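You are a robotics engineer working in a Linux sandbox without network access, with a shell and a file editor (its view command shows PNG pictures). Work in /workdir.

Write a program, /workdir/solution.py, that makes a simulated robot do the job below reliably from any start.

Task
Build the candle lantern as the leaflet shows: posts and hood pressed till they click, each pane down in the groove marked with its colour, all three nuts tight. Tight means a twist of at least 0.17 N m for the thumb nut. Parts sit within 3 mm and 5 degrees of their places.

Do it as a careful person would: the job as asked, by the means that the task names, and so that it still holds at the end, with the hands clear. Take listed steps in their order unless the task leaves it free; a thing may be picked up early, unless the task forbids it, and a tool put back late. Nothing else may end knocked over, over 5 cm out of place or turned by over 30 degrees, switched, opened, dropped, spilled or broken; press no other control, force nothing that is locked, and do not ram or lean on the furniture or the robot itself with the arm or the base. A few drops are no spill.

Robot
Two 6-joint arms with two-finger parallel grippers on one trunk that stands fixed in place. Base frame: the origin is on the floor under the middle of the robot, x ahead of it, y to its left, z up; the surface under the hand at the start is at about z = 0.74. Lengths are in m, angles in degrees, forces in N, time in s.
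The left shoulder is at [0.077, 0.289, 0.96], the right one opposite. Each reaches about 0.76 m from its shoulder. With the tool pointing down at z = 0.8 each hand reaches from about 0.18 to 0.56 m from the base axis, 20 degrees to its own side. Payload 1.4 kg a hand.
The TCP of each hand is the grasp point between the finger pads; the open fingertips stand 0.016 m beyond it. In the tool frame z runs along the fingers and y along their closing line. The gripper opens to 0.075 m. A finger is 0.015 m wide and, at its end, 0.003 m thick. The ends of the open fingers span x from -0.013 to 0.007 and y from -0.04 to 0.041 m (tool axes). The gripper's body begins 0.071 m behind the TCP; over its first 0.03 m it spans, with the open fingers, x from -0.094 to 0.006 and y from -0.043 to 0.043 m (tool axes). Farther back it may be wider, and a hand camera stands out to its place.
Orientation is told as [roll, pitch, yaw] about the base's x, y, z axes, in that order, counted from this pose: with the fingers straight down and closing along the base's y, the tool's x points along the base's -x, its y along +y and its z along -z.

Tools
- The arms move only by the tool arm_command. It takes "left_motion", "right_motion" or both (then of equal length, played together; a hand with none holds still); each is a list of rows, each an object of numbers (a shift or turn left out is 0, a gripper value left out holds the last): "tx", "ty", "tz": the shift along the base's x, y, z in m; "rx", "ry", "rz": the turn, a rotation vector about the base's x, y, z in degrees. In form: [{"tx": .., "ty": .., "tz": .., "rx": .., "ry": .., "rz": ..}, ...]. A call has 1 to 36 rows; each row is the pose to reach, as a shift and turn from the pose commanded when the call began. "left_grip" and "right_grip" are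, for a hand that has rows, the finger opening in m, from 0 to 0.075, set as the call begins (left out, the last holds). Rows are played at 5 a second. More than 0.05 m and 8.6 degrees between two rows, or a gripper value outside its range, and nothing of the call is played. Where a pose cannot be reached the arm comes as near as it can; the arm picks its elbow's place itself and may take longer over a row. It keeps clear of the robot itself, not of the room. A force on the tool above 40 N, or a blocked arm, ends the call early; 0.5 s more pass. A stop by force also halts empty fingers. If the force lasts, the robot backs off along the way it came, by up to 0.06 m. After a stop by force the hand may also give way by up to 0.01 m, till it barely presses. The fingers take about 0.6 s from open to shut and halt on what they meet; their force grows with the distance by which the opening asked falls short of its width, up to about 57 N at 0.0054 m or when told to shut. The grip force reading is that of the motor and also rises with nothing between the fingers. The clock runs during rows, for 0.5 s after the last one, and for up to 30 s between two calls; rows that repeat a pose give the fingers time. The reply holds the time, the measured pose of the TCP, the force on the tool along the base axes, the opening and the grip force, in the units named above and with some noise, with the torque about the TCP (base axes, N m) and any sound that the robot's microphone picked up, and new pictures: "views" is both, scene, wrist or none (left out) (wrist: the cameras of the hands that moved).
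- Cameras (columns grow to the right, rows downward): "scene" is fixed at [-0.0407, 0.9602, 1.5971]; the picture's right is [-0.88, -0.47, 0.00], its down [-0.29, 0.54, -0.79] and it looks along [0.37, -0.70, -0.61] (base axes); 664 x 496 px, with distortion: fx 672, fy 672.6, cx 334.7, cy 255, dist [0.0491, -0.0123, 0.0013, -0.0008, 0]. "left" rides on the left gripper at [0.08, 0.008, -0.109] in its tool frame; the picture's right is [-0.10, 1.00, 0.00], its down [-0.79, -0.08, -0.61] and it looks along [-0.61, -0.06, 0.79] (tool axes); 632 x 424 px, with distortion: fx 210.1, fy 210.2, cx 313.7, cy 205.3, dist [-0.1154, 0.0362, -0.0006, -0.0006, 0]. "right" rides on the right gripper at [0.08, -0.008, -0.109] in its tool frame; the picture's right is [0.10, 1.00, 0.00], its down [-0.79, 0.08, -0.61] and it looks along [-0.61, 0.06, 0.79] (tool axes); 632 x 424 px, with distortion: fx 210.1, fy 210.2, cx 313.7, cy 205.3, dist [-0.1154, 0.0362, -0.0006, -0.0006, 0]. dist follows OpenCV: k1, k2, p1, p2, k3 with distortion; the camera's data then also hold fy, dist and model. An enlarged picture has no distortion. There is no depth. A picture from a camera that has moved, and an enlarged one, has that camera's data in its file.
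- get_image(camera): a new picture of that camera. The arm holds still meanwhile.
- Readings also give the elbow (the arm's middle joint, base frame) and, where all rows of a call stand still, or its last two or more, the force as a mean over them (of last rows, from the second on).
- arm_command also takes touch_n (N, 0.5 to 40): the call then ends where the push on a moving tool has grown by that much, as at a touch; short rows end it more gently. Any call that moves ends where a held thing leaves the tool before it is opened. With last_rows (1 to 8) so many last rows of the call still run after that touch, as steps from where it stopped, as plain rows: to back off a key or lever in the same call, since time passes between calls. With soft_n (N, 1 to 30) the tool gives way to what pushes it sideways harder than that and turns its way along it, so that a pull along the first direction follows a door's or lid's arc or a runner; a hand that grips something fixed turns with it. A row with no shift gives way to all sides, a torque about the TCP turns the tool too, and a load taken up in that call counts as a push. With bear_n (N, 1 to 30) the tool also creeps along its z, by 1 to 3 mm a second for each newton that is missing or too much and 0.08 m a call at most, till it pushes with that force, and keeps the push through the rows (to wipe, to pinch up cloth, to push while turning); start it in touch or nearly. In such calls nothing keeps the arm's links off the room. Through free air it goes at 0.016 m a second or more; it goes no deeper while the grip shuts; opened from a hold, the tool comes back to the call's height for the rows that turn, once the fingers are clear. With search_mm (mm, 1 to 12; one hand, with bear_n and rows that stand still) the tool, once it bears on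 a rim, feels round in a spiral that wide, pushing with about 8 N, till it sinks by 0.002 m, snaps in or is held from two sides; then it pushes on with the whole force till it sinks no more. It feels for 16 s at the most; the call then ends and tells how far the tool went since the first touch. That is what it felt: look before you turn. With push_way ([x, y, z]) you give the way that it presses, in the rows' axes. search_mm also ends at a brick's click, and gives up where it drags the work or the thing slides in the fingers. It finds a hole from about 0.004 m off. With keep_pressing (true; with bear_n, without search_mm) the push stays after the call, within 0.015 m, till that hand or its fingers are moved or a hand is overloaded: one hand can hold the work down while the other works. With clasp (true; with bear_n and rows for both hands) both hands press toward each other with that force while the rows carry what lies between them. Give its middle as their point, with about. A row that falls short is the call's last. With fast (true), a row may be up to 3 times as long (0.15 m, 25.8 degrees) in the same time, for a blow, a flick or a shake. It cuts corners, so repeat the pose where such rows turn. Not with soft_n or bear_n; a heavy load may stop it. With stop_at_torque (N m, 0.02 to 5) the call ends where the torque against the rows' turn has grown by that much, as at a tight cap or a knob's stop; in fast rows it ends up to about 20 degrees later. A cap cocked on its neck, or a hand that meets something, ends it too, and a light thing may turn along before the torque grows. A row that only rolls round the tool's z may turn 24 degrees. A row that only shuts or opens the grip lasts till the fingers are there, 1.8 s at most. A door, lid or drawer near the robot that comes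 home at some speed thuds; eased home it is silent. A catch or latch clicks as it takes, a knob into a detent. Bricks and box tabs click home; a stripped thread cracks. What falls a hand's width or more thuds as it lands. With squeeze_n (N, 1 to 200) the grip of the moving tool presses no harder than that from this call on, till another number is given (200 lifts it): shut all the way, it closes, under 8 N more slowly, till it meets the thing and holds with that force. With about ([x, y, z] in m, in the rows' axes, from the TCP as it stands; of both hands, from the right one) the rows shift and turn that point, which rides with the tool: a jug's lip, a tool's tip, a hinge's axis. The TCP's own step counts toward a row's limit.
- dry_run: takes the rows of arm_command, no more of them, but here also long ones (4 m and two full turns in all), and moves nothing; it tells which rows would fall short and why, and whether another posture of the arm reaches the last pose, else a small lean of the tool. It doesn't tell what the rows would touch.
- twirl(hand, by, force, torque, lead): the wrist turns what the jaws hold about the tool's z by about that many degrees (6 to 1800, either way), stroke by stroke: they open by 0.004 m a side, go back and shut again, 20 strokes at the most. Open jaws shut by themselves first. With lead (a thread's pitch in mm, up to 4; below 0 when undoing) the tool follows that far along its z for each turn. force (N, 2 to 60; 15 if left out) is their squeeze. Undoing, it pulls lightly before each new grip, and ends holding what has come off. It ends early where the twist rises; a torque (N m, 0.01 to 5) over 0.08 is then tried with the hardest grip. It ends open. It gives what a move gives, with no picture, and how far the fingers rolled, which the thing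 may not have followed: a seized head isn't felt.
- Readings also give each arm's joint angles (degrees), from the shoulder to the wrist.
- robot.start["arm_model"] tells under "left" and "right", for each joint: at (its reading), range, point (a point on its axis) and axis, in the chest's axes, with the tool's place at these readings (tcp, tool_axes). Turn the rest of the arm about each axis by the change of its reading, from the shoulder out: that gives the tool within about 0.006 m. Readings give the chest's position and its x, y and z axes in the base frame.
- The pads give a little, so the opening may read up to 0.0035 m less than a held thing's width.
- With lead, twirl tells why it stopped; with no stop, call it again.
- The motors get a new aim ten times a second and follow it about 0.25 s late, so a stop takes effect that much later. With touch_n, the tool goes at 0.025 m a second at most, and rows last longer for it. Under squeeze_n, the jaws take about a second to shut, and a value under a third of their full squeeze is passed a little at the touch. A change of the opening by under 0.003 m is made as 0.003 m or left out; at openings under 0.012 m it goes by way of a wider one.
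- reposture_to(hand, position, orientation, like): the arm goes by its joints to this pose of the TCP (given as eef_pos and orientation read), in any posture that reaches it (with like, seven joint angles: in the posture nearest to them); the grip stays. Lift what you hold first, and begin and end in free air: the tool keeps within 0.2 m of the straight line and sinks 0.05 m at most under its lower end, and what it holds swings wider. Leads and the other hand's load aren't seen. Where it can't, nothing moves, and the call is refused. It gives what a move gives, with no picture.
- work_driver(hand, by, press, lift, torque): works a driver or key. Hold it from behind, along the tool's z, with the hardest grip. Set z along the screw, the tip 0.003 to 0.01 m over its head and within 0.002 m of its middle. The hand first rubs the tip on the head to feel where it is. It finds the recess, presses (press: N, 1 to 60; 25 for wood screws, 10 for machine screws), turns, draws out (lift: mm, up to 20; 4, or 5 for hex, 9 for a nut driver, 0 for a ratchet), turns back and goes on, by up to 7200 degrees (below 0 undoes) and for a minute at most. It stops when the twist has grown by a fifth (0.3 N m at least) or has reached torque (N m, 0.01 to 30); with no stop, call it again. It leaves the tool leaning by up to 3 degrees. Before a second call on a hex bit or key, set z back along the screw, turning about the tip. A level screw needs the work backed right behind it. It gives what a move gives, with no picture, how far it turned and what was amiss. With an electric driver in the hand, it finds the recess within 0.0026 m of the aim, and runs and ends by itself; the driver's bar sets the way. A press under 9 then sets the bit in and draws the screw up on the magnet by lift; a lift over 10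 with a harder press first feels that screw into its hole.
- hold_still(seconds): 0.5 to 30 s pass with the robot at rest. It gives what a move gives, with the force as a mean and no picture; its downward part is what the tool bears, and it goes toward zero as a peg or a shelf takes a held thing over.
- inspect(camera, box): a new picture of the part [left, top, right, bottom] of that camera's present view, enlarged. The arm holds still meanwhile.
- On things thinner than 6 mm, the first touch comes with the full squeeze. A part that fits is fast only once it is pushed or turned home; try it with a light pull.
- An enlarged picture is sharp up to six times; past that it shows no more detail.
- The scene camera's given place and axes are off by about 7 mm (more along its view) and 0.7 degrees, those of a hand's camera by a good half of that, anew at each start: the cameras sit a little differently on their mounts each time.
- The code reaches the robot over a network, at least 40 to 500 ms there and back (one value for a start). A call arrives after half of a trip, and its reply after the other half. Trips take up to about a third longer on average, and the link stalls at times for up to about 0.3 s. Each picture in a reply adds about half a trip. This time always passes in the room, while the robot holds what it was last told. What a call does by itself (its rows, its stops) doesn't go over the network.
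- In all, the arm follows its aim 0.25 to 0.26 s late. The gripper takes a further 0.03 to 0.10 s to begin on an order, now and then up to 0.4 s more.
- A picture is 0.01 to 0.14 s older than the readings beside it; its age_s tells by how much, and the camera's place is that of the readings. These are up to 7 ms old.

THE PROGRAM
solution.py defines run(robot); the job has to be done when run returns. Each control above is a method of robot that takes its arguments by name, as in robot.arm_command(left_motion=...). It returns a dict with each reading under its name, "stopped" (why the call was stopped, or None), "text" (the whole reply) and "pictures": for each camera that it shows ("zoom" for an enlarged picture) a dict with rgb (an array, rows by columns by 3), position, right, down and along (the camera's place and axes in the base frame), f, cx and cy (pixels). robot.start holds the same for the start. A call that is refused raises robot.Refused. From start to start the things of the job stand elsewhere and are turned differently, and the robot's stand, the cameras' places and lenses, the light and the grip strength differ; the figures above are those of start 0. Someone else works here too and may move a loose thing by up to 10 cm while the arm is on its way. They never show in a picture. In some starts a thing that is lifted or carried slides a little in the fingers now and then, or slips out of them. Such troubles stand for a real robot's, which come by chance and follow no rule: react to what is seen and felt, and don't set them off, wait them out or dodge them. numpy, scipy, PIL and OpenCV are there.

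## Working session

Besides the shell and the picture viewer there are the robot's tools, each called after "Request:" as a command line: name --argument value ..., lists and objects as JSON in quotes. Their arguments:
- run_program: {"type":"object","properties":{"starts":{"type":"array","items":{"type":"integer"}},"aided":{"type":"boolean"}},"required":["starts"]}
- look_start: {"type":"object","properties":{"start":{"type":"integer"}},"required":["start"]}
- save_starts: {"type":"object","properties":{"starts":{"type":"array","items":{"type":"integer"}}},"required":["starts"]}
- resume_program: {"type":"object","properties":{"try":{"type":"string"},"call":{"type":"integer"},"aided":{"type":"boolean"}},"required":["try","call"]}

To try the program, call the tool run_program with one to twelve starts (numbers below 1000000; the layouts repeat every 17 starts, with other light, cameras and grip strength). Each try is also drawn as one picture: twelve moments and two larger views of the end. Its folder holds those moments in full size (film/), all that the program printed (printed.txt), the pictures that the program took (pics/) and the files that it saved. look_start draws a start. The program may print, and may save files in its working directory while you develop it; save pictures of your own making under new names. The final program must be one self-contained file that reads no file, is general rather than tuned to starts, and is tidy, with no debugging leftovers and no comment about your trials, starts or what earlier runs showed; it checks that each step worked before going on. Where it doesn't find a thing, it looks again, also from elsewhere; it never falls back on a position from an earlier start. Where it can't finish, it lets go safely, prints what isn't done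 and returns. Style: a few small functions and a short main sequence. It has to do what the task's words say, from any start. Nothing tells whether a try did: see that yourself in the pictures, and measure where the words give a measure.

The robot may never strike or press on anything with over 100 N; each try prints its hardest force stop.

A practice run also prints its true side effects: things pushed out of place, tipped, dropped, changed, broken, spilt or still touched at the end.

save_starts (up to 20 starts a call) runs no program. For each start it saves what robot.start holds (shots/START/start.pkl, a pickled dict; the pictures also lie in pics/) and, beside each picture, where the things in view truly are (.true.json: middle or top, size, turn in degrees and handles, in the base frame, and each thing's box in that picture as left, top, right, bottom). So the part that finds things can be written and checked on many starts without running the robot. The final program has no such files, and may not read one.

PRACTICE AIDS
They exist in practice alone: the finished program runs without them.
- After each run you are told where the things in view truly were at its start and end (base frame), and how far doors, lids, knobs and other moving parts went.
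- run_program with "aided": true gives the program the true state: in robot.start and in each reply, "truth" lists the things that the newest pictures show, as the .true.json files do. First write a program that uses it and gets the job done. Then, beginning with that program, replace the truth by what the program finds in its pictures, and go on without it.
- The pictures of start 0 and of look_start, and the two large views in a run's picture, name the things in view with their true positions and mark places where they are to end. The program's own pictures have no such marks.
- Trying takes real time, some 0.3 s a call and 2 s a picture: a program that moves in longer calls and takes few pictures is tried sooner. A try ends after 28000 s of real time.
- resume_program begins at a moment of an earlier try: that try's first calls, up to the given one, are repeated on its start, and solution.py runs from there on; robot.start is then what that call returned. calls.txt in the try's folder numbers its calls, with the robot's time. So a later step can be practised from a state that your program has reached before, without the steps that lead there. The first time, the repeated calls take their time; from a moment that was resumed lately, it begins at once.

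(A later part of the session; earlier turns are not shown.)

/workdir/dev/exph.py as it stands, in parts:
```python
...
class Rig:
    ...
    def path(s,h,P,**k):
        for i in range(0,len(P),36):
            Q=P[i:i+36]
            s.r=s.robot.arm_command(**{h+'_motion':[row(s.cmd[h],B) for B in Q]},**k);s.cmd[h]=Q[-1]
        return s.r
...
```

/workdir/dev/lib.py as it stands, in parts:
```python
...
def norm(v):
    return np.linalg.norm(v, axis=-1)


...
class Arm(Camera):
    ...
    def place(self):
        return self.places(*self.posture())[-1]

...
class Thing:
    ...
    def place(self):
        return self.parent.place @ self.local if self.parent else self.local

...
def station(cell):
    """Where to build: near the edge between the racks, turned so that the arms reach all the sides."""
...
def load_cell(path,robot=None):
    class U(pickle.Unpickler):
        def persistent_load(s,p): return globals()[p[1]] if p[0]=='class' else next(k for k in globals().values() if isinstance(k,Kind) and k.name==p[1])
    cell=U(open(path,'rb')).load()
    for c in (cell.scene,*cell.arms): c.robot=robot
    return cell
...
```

View /workdir/tmp/a.png

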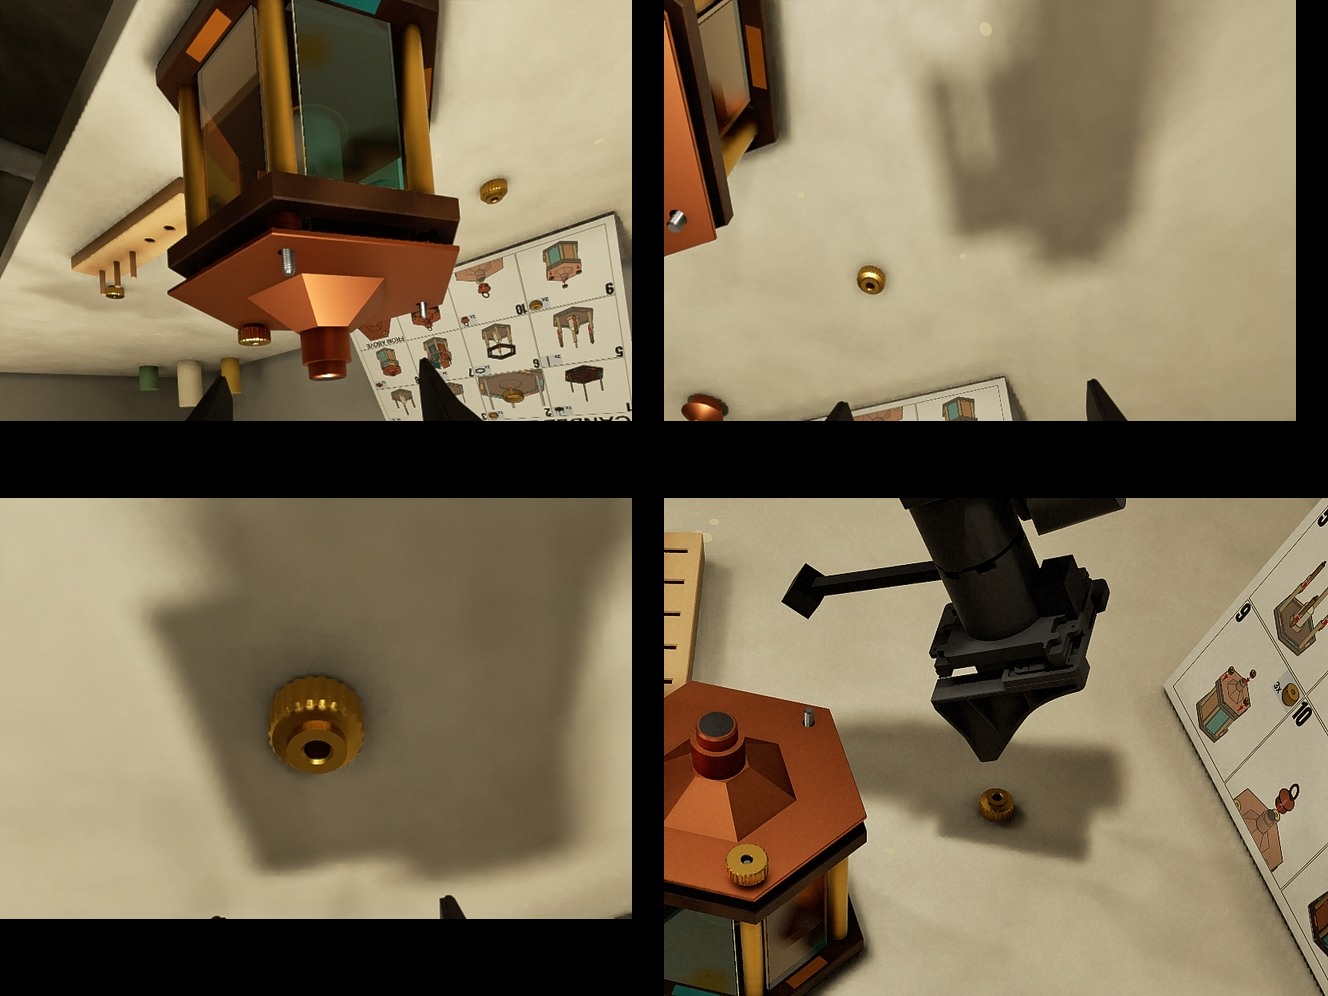

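```bash
cd /workdir/dev; cat > s22.py <<'EOF'
from lib import *
import glob
for k in range(17):
    g=sorted(x for s in range(k,60,17) for x in glob.glob(f'/workdir/runs/0*_start{s}/ck*.cell') if x.split('/')[3]>='019')
    if not g: print(k,'none');continue
    d=os.path.dirname(g[-1]);c=load_cell(sorted(glob.glob(d+'/ck*.cell'))[0])
    s=station(c)
    f=lambda t:'%s(%.2f,%.2f|%.2f)'%(t.kind.name[:4],*t.place[:2,3],min(norm((t.place-a.shoulder)[:2,3]) for a in c.arms))
    print(k,d[-11:],'edge %.2f'%c.edge,'st(%.2f,%.2f)'%tuple(s[:2,3]),*[f(t) for t in c.things if not t.parent and 'rack' not in t.kind.name])
EOF
python3 s22.py
```

```text
0 020_start17 edge 0.29 st(0.39,0.04) roof(0.62,-0.22|0.57) base(0.53,0.03|0.54) fram(0.57,0.30|0.51) cup(0.45,-0.34|0.40) hood(0.56,-0.39|0.51) nut(0.37,0.10|0.37) nut(0.31,0.09|0.33) cand(0.39,0.43|0.36) nut(0.36,0.01|0.42)
1 020_start18 edge 0.30 st(0.39,0.04) roof(0.63,-0.23|0.57) base(0.51,0.05|0.52) fram(0.60,0.28|0.54) cup(0.42,-0.41|0.38) hood(0.53,-0.45|0.50) nut(0.36,0.07|0.37) nut(0.45,-0.08|0.45) cand(0.55,0.51|0.53) nut(0.35,-0.04|0.39)
2 /019_start2 edge 0.37 st(0.45,0.04) roof(0.66,-0.16|0.62) base(0.59,0.06|0.58) fram(0.71,0.27|0.65) cup(0.72,-0.34|0.67) hood(0.64,-0.40|0.59) nut(0.44,0.03|0.46) nut(0.44,0.08|0.44) nut(0.41,-0.05|0.43) cand(0.41,0.28|0.35)
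3 020_start20 edge 0.34 st(0.42,0.08) base(0.57,0.08|0.55) fram(0.67,0.31|0.61) roof(0.61,-0.16|0.57) cup(0.52,-0.40|0.47) hood(0.43,-0.30|0.37) nut(0.54,0.29|0.48) nut(0.42,0.17|0.38) nut(0.36,-0.14|0.34) cand(0.64,0.51|0.62)
4 /020_start4 edge 0.35 st(0.43,0.04) roof(0.66,-0.20|0.61) base(0.54,0.03|0.55) fram(0.62,0.29|0.56) cup(0.67,-0.37|0.62) hood(0.68,-0.45|0.64) nut(0.40,-0.14|0.38) nut(0.40,-0.04|0.43) nut(0.71,0.01|0.71) cand(0.78,0.40|0.73)
5 /020_start5 edge 0.36 st(0.44,0.02) roof(0.62,-0.23|0.56) base(0.54,-0.01|0.56) fram(0.66,0.24|0.61) cup(0.78,-0.42|0.73) hood(0.72,-0.09|0.69) nut(0.42,-0.02|0.46) nut(0.40,0.12|0.38) nut(0.71,0.08|0.69) cand(0.70,0.42|0.65)
6 /019_start6 edge 0.35 st(0.43,0.04) roof(0.68,-0.13|0.65) base(0.56,0.09|0.55) fram(0.68,0.30|0.62) cup(0.52,-0.37|0.46) hood(0.64,-0.28|0.58) nut(0.38,0.06|0.40) nut(0.46,-0.03|0.48) nut(0.72,0.15|0.67) cand(0.52,0.49|0.49)
7 /020_start7 edge 0.35 st(0.43,0.04) roof(0.64,-0.24|0.58) base(0.56,-0.00|0.58) fram(0.66,0.25|0.60) cup(0.42,-0.09|0.42) hood(0.46,-0.46|0.43) nut(0.71,0.10|0.68) nut(0.42,0.07|0.43) cand(0.51,0.46|0.47) nut(0.39,-0.29|0.33)
8 /020_start8 edge 0.34 st(0.42,0.05) base(0.64,0.05|0.63) roof(0.61,-0.23|0.56) fram(0.65,0.30|0.59) cup(0.38,-0.40|0.34) hood(0.71,-0.40|0.65) nut(0.42,0.08|0.42) nut(0.38,-0.16|0.35) nut(0.41,-0.05|0.43) cand(0.67,0.53|0.66)
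9 /019_start9 edge 0.35 st(0.43,0.04) roof(0.67,-0.17|0.62) base(0.52,0.08|0.51) fram(0.64,0.29|0.58) cup(0.67,-0.38|0.61) hood(0.41,-0.30|0.35) nut(0.38,-0.05|0.40) nut(0.39,0.01|0.44) cand(0.63,0.44|0.59) nut(0.39,0.17|0.35)
10 020_start27 edge 0.35 st(0.43,0.09) roof(0.66,-0.13|0.62) fram(0.62,0.34|0.56) base(0.67,0.11|0.64) cup(0.74,-0.31|0.68) hood(0.47,-0.31|0.41) nut(0.41,-0.08|0.41) nut(0.41,0.08|0.42) nut(0.46,0.08|0.45) cand(0.56,0.51|0.54)
11 019_start11 edge 0.30 st(0.39,0.04) roof(0.56,-0.20|0.51) base(0.53,0.03|0.54) fram(0.63,0.27|0.58) cup(0.62,-0.45|0.58) hood(0.70,-0.11|0.67) nut(0.35,0.08|0.36) nut(0.34,0.13|0.33) cand(0.63,0.44|0.59) nut(0.33,-0.16|0.30)
12 020_start12 edge 0.29 st(0.39,0.04) roof(0.54,-0.19|0.50) base(0.51,0.04|0.52) fram(0.61,0.34|0.55) cup(0.52,-0.45|0.49) hood(0.70,-0.16|0.65) nut(0.36,-0.01|0.42) nut(0.34,0.12|0.33) nut(0.59,0.21|0.53) cand(0.57,0.47|0.54)
13 019_start13 edge 0.35 st(0.43,0.07) roof(0.67,-0.14|0.63) base(0.60,0.07|0.59) fram(0.66,0.30|0.60) cup(0.61,-0.30|0.55) hood(0.45,-0.37|0.40) nut(0.43,0.14|0.40) nut(0.46,-0.00|0.50) nut(0.39,-0.08|0.39) cand(0.64,0.51|0.61)
14 020_start14 edge 0.34 st(0.42,0.06) roof(0.67,-0.16|0.63) base(0.56,0.07|0.55) fram(0.65,0.28|0.59) cup(0.68,-0.37|0.63) hood(0.43,-0.36|0.37) nut(0.39,0.31|0.33) nut(0.36,0.23|0.31) nut(0.41,0.08|0.41) cand(0.73,0.49|0.69)
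15 020_start15 edge 0.35 st(0.43,0.04) base(0.55,0.07|0.54) roof(0.66,-0.16|0.61) fram(0.66,0.33|0.60) cup(0.64,-0.34|0.59) hood(0.42,-0.25|0.36) nut(0.39,0.30|0.33) nut(0.42,0.13|0.39) cand(0.65,0.50|0.62) nut(0.41,-0.18|0.37)
16 020_start16 edge 0.26 st(0.39,0.04) roof(0.54,-0.16|0.50) base(0.55,0.06|0.54) fram(0.66,0.29|0.60) cup(0.59,-0.35|0.54) hood(0.52,-0.50|0.51) nut(0.38,-0.06|0.39) nut(0.67,-0.01|0.68) cand(0.70,0.44|0.65) nut(0.33,-0.29|0.27)
```

```bash
cd /workdir; for s in 20 5 27; do echo == $s; awk '/PLAN hood/{f=1} f' runs/020_start$s/log.txt | grep -E "PLAN|WAY|pressed|TEXT|MISHAP|SEATED" | cut -c1-200 | head -24; done; grep -h "TEXT" runs/0[12]*/log.txt | sed -E 's/^\[[^]]*\] *//; s/[0-9.]+/N/g' | cut -c1-150 | sort | uniq -c | sort -rn | head -20
```

```text
== 20
[c1178 2465s cpu209] PLAN hood 0.7229331210672547 34
[c1191 2495s cpu211] WAY hood 0.7267767332263126 right 34
[c1222 2552s cpu217]     pressed 12
[c1223 2554s cpu217]     pressed 15
[c1224 2556s cpu217]     pressed 18
[c1224 2556s cpu217]     pressed 21
[c1224 2556s cpu217]     pressed 25
[c1224 2556s cpu217]     pressed 29
[c1229 2560s cpu217] SEATED hood [ 0.3 -0.2  1.6] 0.3
[c1229 2560s cpu217] MISHAP ('hood', None, array([0.418, 0.092, 0.921])) Trouble('the hood does not sit in its place') ['persist', 'install', 'bring', 'insert'] [('left', 0.0746), ('right', 0.0568)]
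[c1237 2583s cpu222] PLAN hood 0.0625404206103888 10
[c1237 2583s cpu222] WAY hood 0.0625404206103888 left 10
[c1263 2625s cpu225]     pressed 12
[c1264 2627s cpu225]     pressed 15
[c1265 2629s cpu225]     pressed 18
[c1266 2632s cpu225]    TEXT ['heard: snap']
[c1266 2632s cpu225]     pressed 21
== 5
[c1288 2954s cpu224] PLAN hood 2.885361982036326 54
[c1304 3003s cpu229] WAY hood 0.8524450833599279 right 34
[c1327 3052s cpu233]     pressed 12
[c1328 3054s cpu233]     pressed 15
[c1329 3057s cpu233]     pressed 18
[c1329 3057s cpu233]     pressed 21
[c1329 3057s cpu233]     pressed 25
[c1329 3057s cpu233]     pressed 29
[c1334 3062s cpu234] SEATED hood [0.1 0.1 1.6] 0.2
[c1334 3062s cpu234] MISHAP ('hood', None, array([0.453, 0.008, 0.921])) Trouble('the hood does not sit in its place') ['persist', 'install', 'bring', 'insert'] [('left', 0.075), ('right', 0.0561)]
[c1342 3086s cpu239] PLAN hood 0.42250276699798744 26
[c1342 3086s cpu239] WAY hood 0.42250276699798744 left 26
[c1367 3132s cpu242]     pressed 12
[c1368 3135s cpu242]     pressed 15
[c1369 3137s cpu242]     pressed 18
[c1370 3140s cpu242]    TEXT ['heard: snap']
[c1370 3140s cpu242]     pressed 21
== 27
[c1234 2453s cpu220] PLAN hood 0.7251564219014948 34
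[c1249 2486s cpu222] WAY hood 0.7243555727505747 right 34
[c1271 2526s cpu226]     pressed 12
[c1272 2528s cpu226]     pressed 15
[c1273 2530s cpu226]    TEXT ['heard: snap']
[c1273 2530s cpu226]     pressed 18
    994 TEXT ['stops so far: N']
     98 TEXT ['heard: snap']
     22 TEXT ['heard: pop']
      5 TEXT ['stops so far: N', 'stopped in row N (right hand): the arm was blocked; the commanded pose is now the measured one']
      5 TEXT ['stops so far: N', 'stopped in row N (left hand): the held thing left the tool; the commanded pose is now the measured one']
      5 TEXT ['heard: snap', 'stops so far: N']
      3 TEXT ['stopped in row N (right hand): the held thing left the tool; the commanded pose is now the measured one']
      2 TEXT ['stopped in row N (left hand): the held thing left the tool; the commanded pose is now the measured one']
      2 TEXT ['heard: snap, snap']
      2 TEXT ['heard: pop', 'stops so far: N']
      2 TEXT ["right hand out of reach, approached as far as the arm can: row N (row N: the arm would meet the robot's body; short by N m and N degrees)"]
      1 TEXT ['stops so far: N', 'stopped in row N (right hand): the held thing left the tool; the commanded pose is now the measured one']
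      1 TEXT ['right hand out of reach, approached as far as the arm can: row N (row N: the arm would meet the other arm; short by N m and N degrees)']
      1 TEXT ['left hand out of reach, approached as far as the arm can: row N (row N: the arm is stretched; short by N m and N degrees)', 'stops so far: N']
      1 TEXT ['heard: thud, thud, thud, thud']
      1 TEXT ['heard: thud', 'stopped in row N (left hand): the held thing left the tool; the commanded pose is now the measured one']
      1 TEXT ['heard: snap', 'stops so far: N', 'stopped in row N (right hand): the arm was blocked; the commanded pose is now the measured one']
      1 TEXT ['heard: pop, pop']
      1 TEXT ['heard: crash', 'stops so far: N']
```

```bash
cd /workdir; for f in $(grep -l "left the tool" runs/0*/log.txt); do echo == $f; grep -E "pinched|left the tool|MISHAP|FOUND" $f | grep -B1 -A3 "TEXT.*left the tool" | cut -c1-150 | head -6; done 2>/dev/null | head -80; grep -h "SEATED post\|SEATED hood" runs/0{19,20}*/log.txt | head; grep -h -B3 "heard: pop" runs/020_start7/log.txt | cut -c1-140 | head -8
```

```text
== runs/016_start9/log.txt
[c180 355s cpu43]    TEXT ['stopped in row 6 (right hand): the held thing left the tool; the commanded pose is now the measured one']
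<run_path>.Trouble: stopped in row 6 (right hand): the held thing left the tool; the commanded pose is now the measured one
== runs/019_start1/log.txt
[c413 848s cpu96]    TEXT ['stopped in row 5 (left hand): the held thing left the tool; the commanded pose is now the measured one']
[c414 849s cpu96] MISHAP ('frame', 'left', array([0.601, 0.276, 0.854])) Trouble('stopped in row 5 (left hand): the held thing left the tool; the comm
[c419 857s cpu97] FOUND base 0.605398733576422 None [-0.0013  0.001   0.0006]
[c421 862s cpu98] FOUND frame 0.6786219266253803 None [-0.015  -0.0155 -0.1147]
== runs/019_start12/log.txt
[c139 286s cpu51]    TEXT ['stopped in row 8 (left hand): the held thing left the tool; the commanded pose is now the measured one']
[c140 286s cpu51] MISHAP ('base', 'left', array([0.434, 0.022, 0.796])) Trouble('stopped in row 8 (left hand): the held thing left the tool; the comma
[c145 292s cpu51] FOUND base 0.6762964219567714 None [ 0.0342  0.0257 -0.056 ]
[c245 403s cpu71] MISHAP ('cup', 'right', array([0.396, 0.043, 0.755])) Trouble('the cup does not go in') ['persist', 'install', 'bring', 'insert', 'e
== runs/019_start8/log.txt
[c158 306s cpu51] MISHAP ('base', 'right', array([0.401, 0.051, 0.739])) Trouble('stopped in row 5 (right hand): the arm was blocked; the commanded po
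[c184 350s cpu55]    TEXT ['stops so far: 4', 'stopped in row 6 (right hand): the held thing left the tool; the commanded pose is now the measured one
[c185 351s cpu55] MISHAP ('cup', 'right', array([ 0.39 , -0.398,  0.771])) Trouble('stopped in row 6 (right hand): the held thing left the tool; the c
[c191 362s cpu56] FOUND base 0.6825791963474586 None [0.0006 0.0009 0.0002]
[c193 365s cpu56] FOUND cup 0.625906797532336 None [-0.0033  0.0028 -0.0314]
--
== runs/020_start12/log.txt
[c928 1670s cpu198] pinched nut 0.0237
[c930 1675s cpu199]    TEXT ['heard: thud', 'stopped in row 12 (left hand): the held thing left the tool; the commanded pose is now the measured one']
[c932 1676s cpu199] MISHAP ('nut', 'left', array([0.567, 0.213, 0.924])) Trouble('stopped in row 12 (left hand): the held thing left the tool; the com
[c941 1691s cpu209] FOUND base 0.5123482268579602 None [-0.0011  0.001   0.    ]
[c945 1710s cpu210] FOUND nut 0.7041010649856216 None [ 0.0248 -0.1094 -0.1837]
== runs/020_start15/log.txt
[c714 1248s cpu162] pinched roof 0.0309
[c716 1252s cpu163]    TEXT ['stopped in row 7 (right hand): the held thing left the tool; the commanded pose is now the measured one']
[c718 1253s cpu163] MISHAP ('roof', 'right', array([ 0.676, -0.16 ,  0.839])) Trouble('stopped in row 7 (right hand): the held thing left the tool; th
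[c724 1267s cpu166] FOUND base 0.5224997270274454 None [-0.0009 -0.001   0.    ]
[c727 1279s cpu166] FOUND roof 0.68986684445626 None [-0.0171 -0.0009 -0.0991]
== runs/020_start4/log.txt
[c147 352s cpu49] pinched cup 0.0493
[c149 356s cpu50]    TEXT ['stopped in row 8 (right hand): the held thing left the tool; the commanded pose is now the measured one']
[c151 358s cpu50] MISHAP ('cup', 'right', array([ 0.484, -0.379,  0.856])) Trouble('stopped in row 8 (right hand): the held thing left the tool; the c
[c157 371s cpu52] FOUND base 0.6678281858633135 None [-0.0004 -0.0008  0.    ]
[c159 376s cpu52] FOUND cup 0.59542575900808 None [-0.0055 -0.0074 -0.116 ]
[c1205 2274s cpu214] SEATED hood [ 0.3 -0.   1.2] 0.0
[c1229 2560s cpu217] SEATED hood [ 0.3 -0.2  1.6] 0.3
[c1334 3062s cpu234] SEATED hood [0.1 0.1 1.6] 0.2
[c586 1070s cpu142]   fit#361 measure pane left+right q=0.64 at [ 0.4014 -0.0233  0.8617] d [-0.  -0.   0.5] [-0.  0. -0.]
[c586 1070s cpu142]   fit#362 measure pane left+right q=0.64 at [ 0.4013 -0.0235  0.8618] d [-0.2 -0.1  0.7] [-0.1  0.1 -0. ]
[c586 1070s cpu142]     off [ -0.5   1.2 113.5] [ 0.6 -0.2  0.1]
[c587 1078s cpu142]    TEXT ['heard: pop']
--
[c858 1605s cpu180] pinched nut 0.0233
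[c859 1606s cpu180]     turn 1 [0.07, -0.15, 0.14] [-4.9, -2.8, -0.1] 0.0233 [-0.   0.   0.2 -0.1 -0.1 -1. ]
[c860 1607s cpu180]     turn 1 [0.0, -0.08, 0.19] [1.2, 0.2, 2.9] 0.0233 [-0.1  0.   0.2 -0.1 -0.  -1.1]
```

```bash
cd /workdir; f=$(grep -l "SEATED hood \[ 0.3 -0.   1.2\]" runs/0*/log.txt); echo $f; awk '/PLAN hood/{f=1} f' $f | grep -E "PLAN|WAY|pressed|TEXT|MISHAP|SEATED|off" | cut -c1-160 | tail -18; for f in runs/020_start*/log.txt; do echo $f $(grep -c snap $f) $(awk '/pressed/{p=$NF} /snap/{getline; printf "%s ", $NF}' $f); done
```

```text
runs/019_start11/log.txt
[c1180 2245s cpu209]     off [-0.2  0.8 15.2] [-0.   0.1  0.1]
[c1181 2249s cpu209]     off [0.8 1.4 8.2] [-0.1 -0.3  0.1]
[c1183 2249s cpu210]     off [0.8 0.4 8.1] [-0.1 -0.4  0. ]
[c1186 2251s cpu211]     off [-0.   0.9 16.5] [0.  0.1 0.1]
[c1189 2254s cpu211]     off [ 1.3  1.2 16.1] [ 0.  -0.3  0.1]
[c1192 2256s cpu212]     off [-1.1  0.4 13.9] [-0.1  0.3  0.1]
[c1195 2259s cpu213]     off [-0.3  0.6 12.7] [0.1 0.1 0.1]
[c1196 2262s cpu213]     off [ 0.  -0.9  4. ] [-0.1  0.1 -0. ]
[c1197 2264s cpu213]     off [0.8 0.1 1.3] [-0.1 -0.1 -0. ]
[c1198 2266s cpu213]     pressed 12
[c1199 2267s cpu213]     pressed 15
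[c1200 2270s cpu213]     pressed 18
[c1200 2270s cpu213]     pressed 21
[c1200 2270s cpu213]     pressed 25
[c1200 2270s cpu213]     pressed 29
[c1200 2270s cpu213]     off [-3.3  0.9 -3.1] [-0.4  0.9  0.3]
[c1205 2274s cpu214]     off [ 0.3 -0.   1.2] [ 0.  -0.  -0.1]
[c1205 2274s cpu214] SEATED hood [ 0.3 -0.   1.2] 0.0
runs/020_start12/log.txt 5 15 18 15 ] 18
runs/020_start14/log.txt 4 18 18 15 21
runs/020_start15/log.txt 4 18 18 15 18
runs/020_start16/log.txt 5 18 18 15 -2.1] 21
runs/020_start17/log.txt 6 18 18 18 0.00 0.00 21
runs/020_start18/log.txt 6 15 18 15 0.0235 -1.3] 18
runs/020_start20/log.txt 5 18 18 15 0.85 21
runs/020_start27/log.txt 4 18 18 18 18
runs/020_start4/log.txt 3 18 18 18
runs/020_start5/log.txt 8 18 15 15 0.00 -0.4] 0.00 0.00 21
runs/020_start7/log.txt 10 18 18 18 -1.5] 0.27 -0.7] 0.00 -0.6] 0.00 21
runs/020_start8/log.txt 4 18 18 18 21
```

```bash
cd /workdir; for s in 7 5 17 18 12 16 20; do echo == $s; grep -E "heard|CHECKPOINT|TIGHT" runs/020_start$s/log.txt | sed -E 's/ cpu[0-9]+//; s/CHECKPOINT [0-9]+ /|/; s/ +TEXT//; s/ [0-9]+s\]//; s/\[c//; s/heard: //' | tr -d "[]'" | awk '{printf "%s; ", $0}' | cut -c1-900; echo; done; grep -A4 -B7 "c587 " runs/020_start7/log.txt | cut -c1-150 | head -24
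```

```text
== 7
101 |survey; 150 |base; 179 |cup; 209 |candle; 238 |sleeve; 267 |sleeve; 295 |sleeve; 321 snap; 324 |post; 352 snap; 355 |post; 383 snap; 386 |post; 430 |frame; 507 |pane; 561 |pane; 587 pop; 601 |pane; 635 |pane; 677 |pane; 712 |pane; 742 |roof; 861 pop; 862 snap; 865 snap; 866 TIGHT after 2280 twist 0.27; 868 |nut; 979 pop; 980 snap; 982 pop, pop; 983 snap, snap; 1018 pop; 1019 snap; 1024 pop; 1032 snap; 1038 TIGHT after 2184 twist 0.32; 1040 |nut; 1163 TIGHT after 2280 twist 0.28; 1165 |nut; 1201 snap; 1204 |hood; 

== 5
91 |survey; 139 |base; 190 |cup; 232 |candle; 260 |sleeve; 288 |sleeve; 321 |sleeve; 346 snap; 349 |post; 376 snap; 379 |post; 416 snap; 419 |post; 461 |frame; 546 |pane; 622 |pane; 664 |pane; 714 |pane; 767 |pane; 814 |pane; 843 |roof; 958 TIGHT after 2280 twist 0.26; 960 |nut; 1073 pop; 1074 pop; 1078 snap, snap; 1088 pop; 1090 snap; 1098 pop; 1101 snap; 1109 pop; 1112 snap; 1162 TIGHT after 2152 twist 0.28; 1164 |nut; 1286 TIGHT after 2176 twist 0.27; 1288 |nut; 1370 snap; 1373 |hood; 

== 17
102 |survey; 161 |base; 190 |cup; 217 |candle; 250 |sleeve; 290 |sleeve; 318 |sleeve; 347 snap; 350 |post; 375 snap; 378 |post; 405 snap; 408 |post; 445 pop; 447 snap; 450 |frame; 525 |pane; 564 |pane; 599 |pane; 634 |pane; 672 |pane; 709 |pane; 740 |roof; 860 pop; 864 snap; 873 TIGHT after 2176 twist 0.30; 875 |nut; 1014 TIGHT after 2280 twist 0.27; 1016 |nut; 1127 TIGHT after 2176 twist 0.28; 1129 |nut; 1156 snap; 1159 |hood; 

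== 18
98 |survey; 141 |base; 167 |cup; 204 |candle; 243 |sleeve; 274 |sleeve; 310 |sleeve; 334 snap; 337 |post; 369 snap; 372 |post; 402 snap; 405 |post; 440 |frame; 480 pop; 523 |pane; 565 |pane; 600 |pane; 637 |pane; 699 |pane; 738 |pane; 772 |roof; 868 pop; 869 snap; 877 TIGHT after 2176 twist 0.29; 879 |nut; 1006 snap; 1012 TIGHT after 2280 twist 0.27; 1014 |nut; 1147 TIGHT after 2176 twist 0.29; 1149 |nut; 1190 snap; 1193 |hood; 

== 12
96 |survey; 139 |base; 173 |cup; 218 |candle; 249 |sleeve; 283 |sleeve; 311 |sleeve; 351 snap; 354 |post; 386 snap; 389 |post; 427 snap; 430 |post; 467 |frame; 541 |pane; 581 |pane; 616 |pane; 656 |pane; 698 |pane; 740 |pane; 786 |roof; 903 pop; 904 snap; 918 TIGHT after 2176 twist 0.26; 920 |nut; 930 thud, stopped in row 12 (left hand): the held thing left the tool; the commanded pose is now the measured one; 978 |nut; 1112 TIGHT after 2280 twist 0.27; 1114 |nut; 1160 snap; 1163 |hood; 

== 16
102 |survey; 135 |base; 164 |cup; 208 |candle; 236 |sleeve; 270 |sleeve; 306 |sleeve; 331 snap; 334 |post; 364 snap; 367 |post; 402 snap; 405 |post; 449 |frame; 488 |pane; 532 |pane; 572 |pane; 609 |pane; 648 |pane; 683 |pane; 709 |roof; 844 pop; 846 snap; 848 TIGHT after 2280 twist 0.31; 850 |nut; 974 TIGHT after 2280 twist 0.28; 976 |nut; 1099 TIGHT after 2280 twist 0.26; 1101 |nut; 1126 snap; 1129 |hood; 

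== 20
92 |survey; 124 |base; 156 |cup; 210 |candle; 238 |sleeve; 278 |sleeve; 319 |sleeve; 350 snap; 353 |post; 380 snap; 383 |post; 409 snap; 412 |post; 442 pop; 443 snap; 449 |frame; 536 |pane; 587 |pane; 623 |pane; 668 |pane; 712 |pane; 749 |pane; 789 |roof; 917 TIGHT after 2176 twist 0.27; 919 |nut; 1046 TIGHT after 2176 twist 0.28; 1048 |nut; 1176 TIGHT after 2280 twist 0.28; 1178 |nut; 1266 snap; 1269 |hood; 

[c584 1070s cpu141]     glide left miss [ 0.1   0.59  0.01 -0.03 -0.15 -0.05] lead [-1. -1.  1. -1.  1.  0.] mm [-0.3  0.3  4.2] w 0.47
[c584 1070s cpu141]     off [  0.1   0.6 112.7] [ 0.5 -0.1  0.1]
[c586 1070s cpu142]   fit#359 register base left q=0.57 at [0.4304 0.0334 0.7397] d [ 0.1  0.2 -0.5] [ 0.1  0.  -0. ]
[c586 1070s cpu142]   fit#360 register base right q=0.59 at [0.4314 0.0333 0.7402] d [ 1.1 -0.1  0.5] [-0.   0.1 -0.2]
[c586 1070s cpu142]   fit#361 measure pane left+right q=0.64 at [ 0.4014 -0.0233  0.8617] d [-0.  -0.   0.5] [-0.  0. -0.]
[c586 1070s cpu142]   fit#362 measure pane left+right q=0.64 at [ 0.4013 -0.0235  0.8618] d [-0.2 -0.1  0.7] [-0.1  0.1 -0. ]
[c586 1070s cpu142]     off [ -0.5   1.2 113.5] [ 0.6 -0.2  0.1]
[c587 1078s cpu142]    TEXT ['heard: pop']
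[c587 1078s cpu142]     wriggled
[c587 1078s cpu142]     off [  1.7  -2.9 110.7] [-0.  -0.3 -0.1]
[c588 1083s cpu142]     glide left miss [-0.01  0.06  0.04  0.03  0.14 -0.07] lead [-0.7  1.   1.  -1.   1.  -0.4] mm [ 0.6 -0.1  1.1] w 0.47
[c590 1083s cpu142]   fit#363 register base left q=0.54 at [0.431  0.034  0.7395] d [ 0.6  0.5 -0.1] [-0.1 -0.2  0.1]
[c590 1083s cpu143]   fit#364 register base right q=0.55 at [0.4313 0.0341 0.7404] d [0.4 0.2 0.8] [ 0.   0.2 -0.3]
[c590 1083s cpu143]   fit#365 measure pane left+right q=0.66 at [ 0.4007 -0.023   0.7644] d [-0.1  0.1  0.4] [-0.  -0.1  0. ]
```

```bash
cd /workdir; awk '/^\[c1060 /{f=1} /^\[c1093 /{f=0} f' runs/020_start5/log.txt | cut -c1-150 | sed -E 's/ cpu[0-9]+//' | head -44; grep -E "STROKE|TIGHT" runs/020_start5/log.txt runs/020_start7/log.txt | cut -c1-100
```

```text
[c1060 2376s]     glide left miss [-0.03 -0.44  0.77 -0.57  0.06  0.04] lead [-1.  1. -1.  1.  1.  1.] mm [ 0.5  1.2 -0.4] w 0.00
[c1061 2378s] pinched nut 0.0242
[c1062 2382s]     turn 16 [0.09, 0.06, 0.06] [6.9, -2.7, 5.8] 0.0242 [ 0.1 -1.6  3.  -1.2 -0.5 -0.5]
[c1065 2390s]     glide left miss [-0.06  0.09 -0.04 -0.03  0.09  0.15] lead [-1.  1. -1.  1.  1.  1.] mm [0.5 1.4 0.6] w 0.00
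[c1066 2391s]     glide left miss [-0.03 -0.34  0.64 -0.3   0.08  0.12] lead [-1.   1.  -1.   0.6  1.   1. ] mm [ 1.1  0.8 -0. ] w 0.00
[c1067 2393s]     glide left miss [-0.03 -0.13  0.23  0.1   0.09  0.09] lead [-1. -1.  1. -1.  1.  1.] mm [ 1.4  0.5 -0. ] w 0.00
[c1068 2394s]     glide left miss [-0.    0.73 -1.33  0.75  0.05  0.13] lead [-1.  -1.   1.   0.1  1.   1. ] mm [-0.4  1.5  0.1] w 0.00
[c1069 2397s] pinched nut 0.0245
[c1070 2402s]     turn 16 [0.06, 0.04, 0.04] [7.4, -2.2, 4.7] 0.0245 [ 0.  -2.6  4.5 -3.3 -0.5 -0.3]
[c1073 2408s]    TEXT ['heard: pop']
[c1073 2408s]     glide left miss [ 0.01 -0.1   0.37 -0.4   0.01 -0.06] lead [-1.  1. -1.  1.  1.  1.] mm [0.1 1.2 0.7] w 0.00
[c1074 2411s]    TEXT ['heard: pop']
[c1074 2411s] pinched nut 0.0242
[c1075 2416s]     turn 16 [0.08, 0.06, 0.06] [6.4, -3.0, 5.3] 0.0242 [ 0.1 -2.1  3.6 -2.2 -0.4 -0.3]
[c1078 2423s]    TEXT ['heard: snap, snap']
[c1078 2423s]     glide left miss [ 0.03 -0.2   0.38 -0.27 -0.1   0.12] lead [-1.  1. -1.  1.  1.  1.] mm [0.6 1.2 0. ] w 0.00
[c1079 2425s] pinched nut 0.0242
[c1080 2430s]     turn 16 [0.13, 0.09, 0.08] [3.6, -1.7, 2.4] 0.0242 [ 0.1 -1.6  2.7 -1.4 -0.5 -0.4]
[c1083 2437s]     glide left miss [-0.01  0.07 -0.2   0.02  0.13  0.16] lead [-1.  1. -1.  1.  1.  1.] mm [-0.   1.2 -0.3] w 0.00
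[c1084 2439s] pinched nut 0.0245
[c1085 2444s]     turn 16 [0.1, 0.05, 0.02] [7.8, -3.2, 5.4] 0.0245 [-0.  -1.6  2.7 -1.2 -0.4 -0.4]
[c1088 2450s]    TEXT ['heard: pop']
[c1088 2450s]     glide left miss [-0.04 -0.73  1.51 -1.01  0.06  0.05] lead [-1.  1. -1.  1.  1.  1.] mm [1.  1.  0.3] w 0.00
[c1089 2453s] pinched nut 0.0242
[c1090 2458s]    TEXT ['heard: snap']
[c1090 2458s]     turn 16 [0.18, 0.12, 0.07] [4.2, -1.1, 2.5] 0.0242 [ 0.1 -1.6  2.7 -1.3 -0.5 -0.4]
runs/020_start5/log.txt:[c871 1883s cpu200] STROKE right 10 28
runs/020_start5/log.txt:[c958 2147s cpu202] TIGHT after 2280 twist 0.26
runs/020_start5/log.txt:[c1018 2271s cpu213] STROKE left 26 16
runs/020_start5/log.txt:[c1162 2616s cpu214] TIGHT after 2152 twist 0.28
runs/020_start5/log.txt:[c1193 2682s cpu221] STROKE left 10 29
runs/020_start5/log.txt:[c1286 2952s cpu223] TIGHT after 2176 twist 0.27
runs/020_start7/log.txt:[c770 1371s cpu178] STROKE right 10 28
runs/020_start7/log.txt:[c866 1614s cpu180] TIGHT after 2280 twist 0.27
runs/020_start7/log.txt:[c917 1717s cpu190] STROKE left 10 24
runs/020_start7/log.txt:[c1038 1997s cpu194] TIGHT after 2184 twist 0.32
runs/020_start7/log.txt:[c1086 2066s cpu204] STROKE left 10 28
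runs/020_start7/log.txt:[c1163 2284s cpu205] TIGHT after 2280 twist 0.28
```

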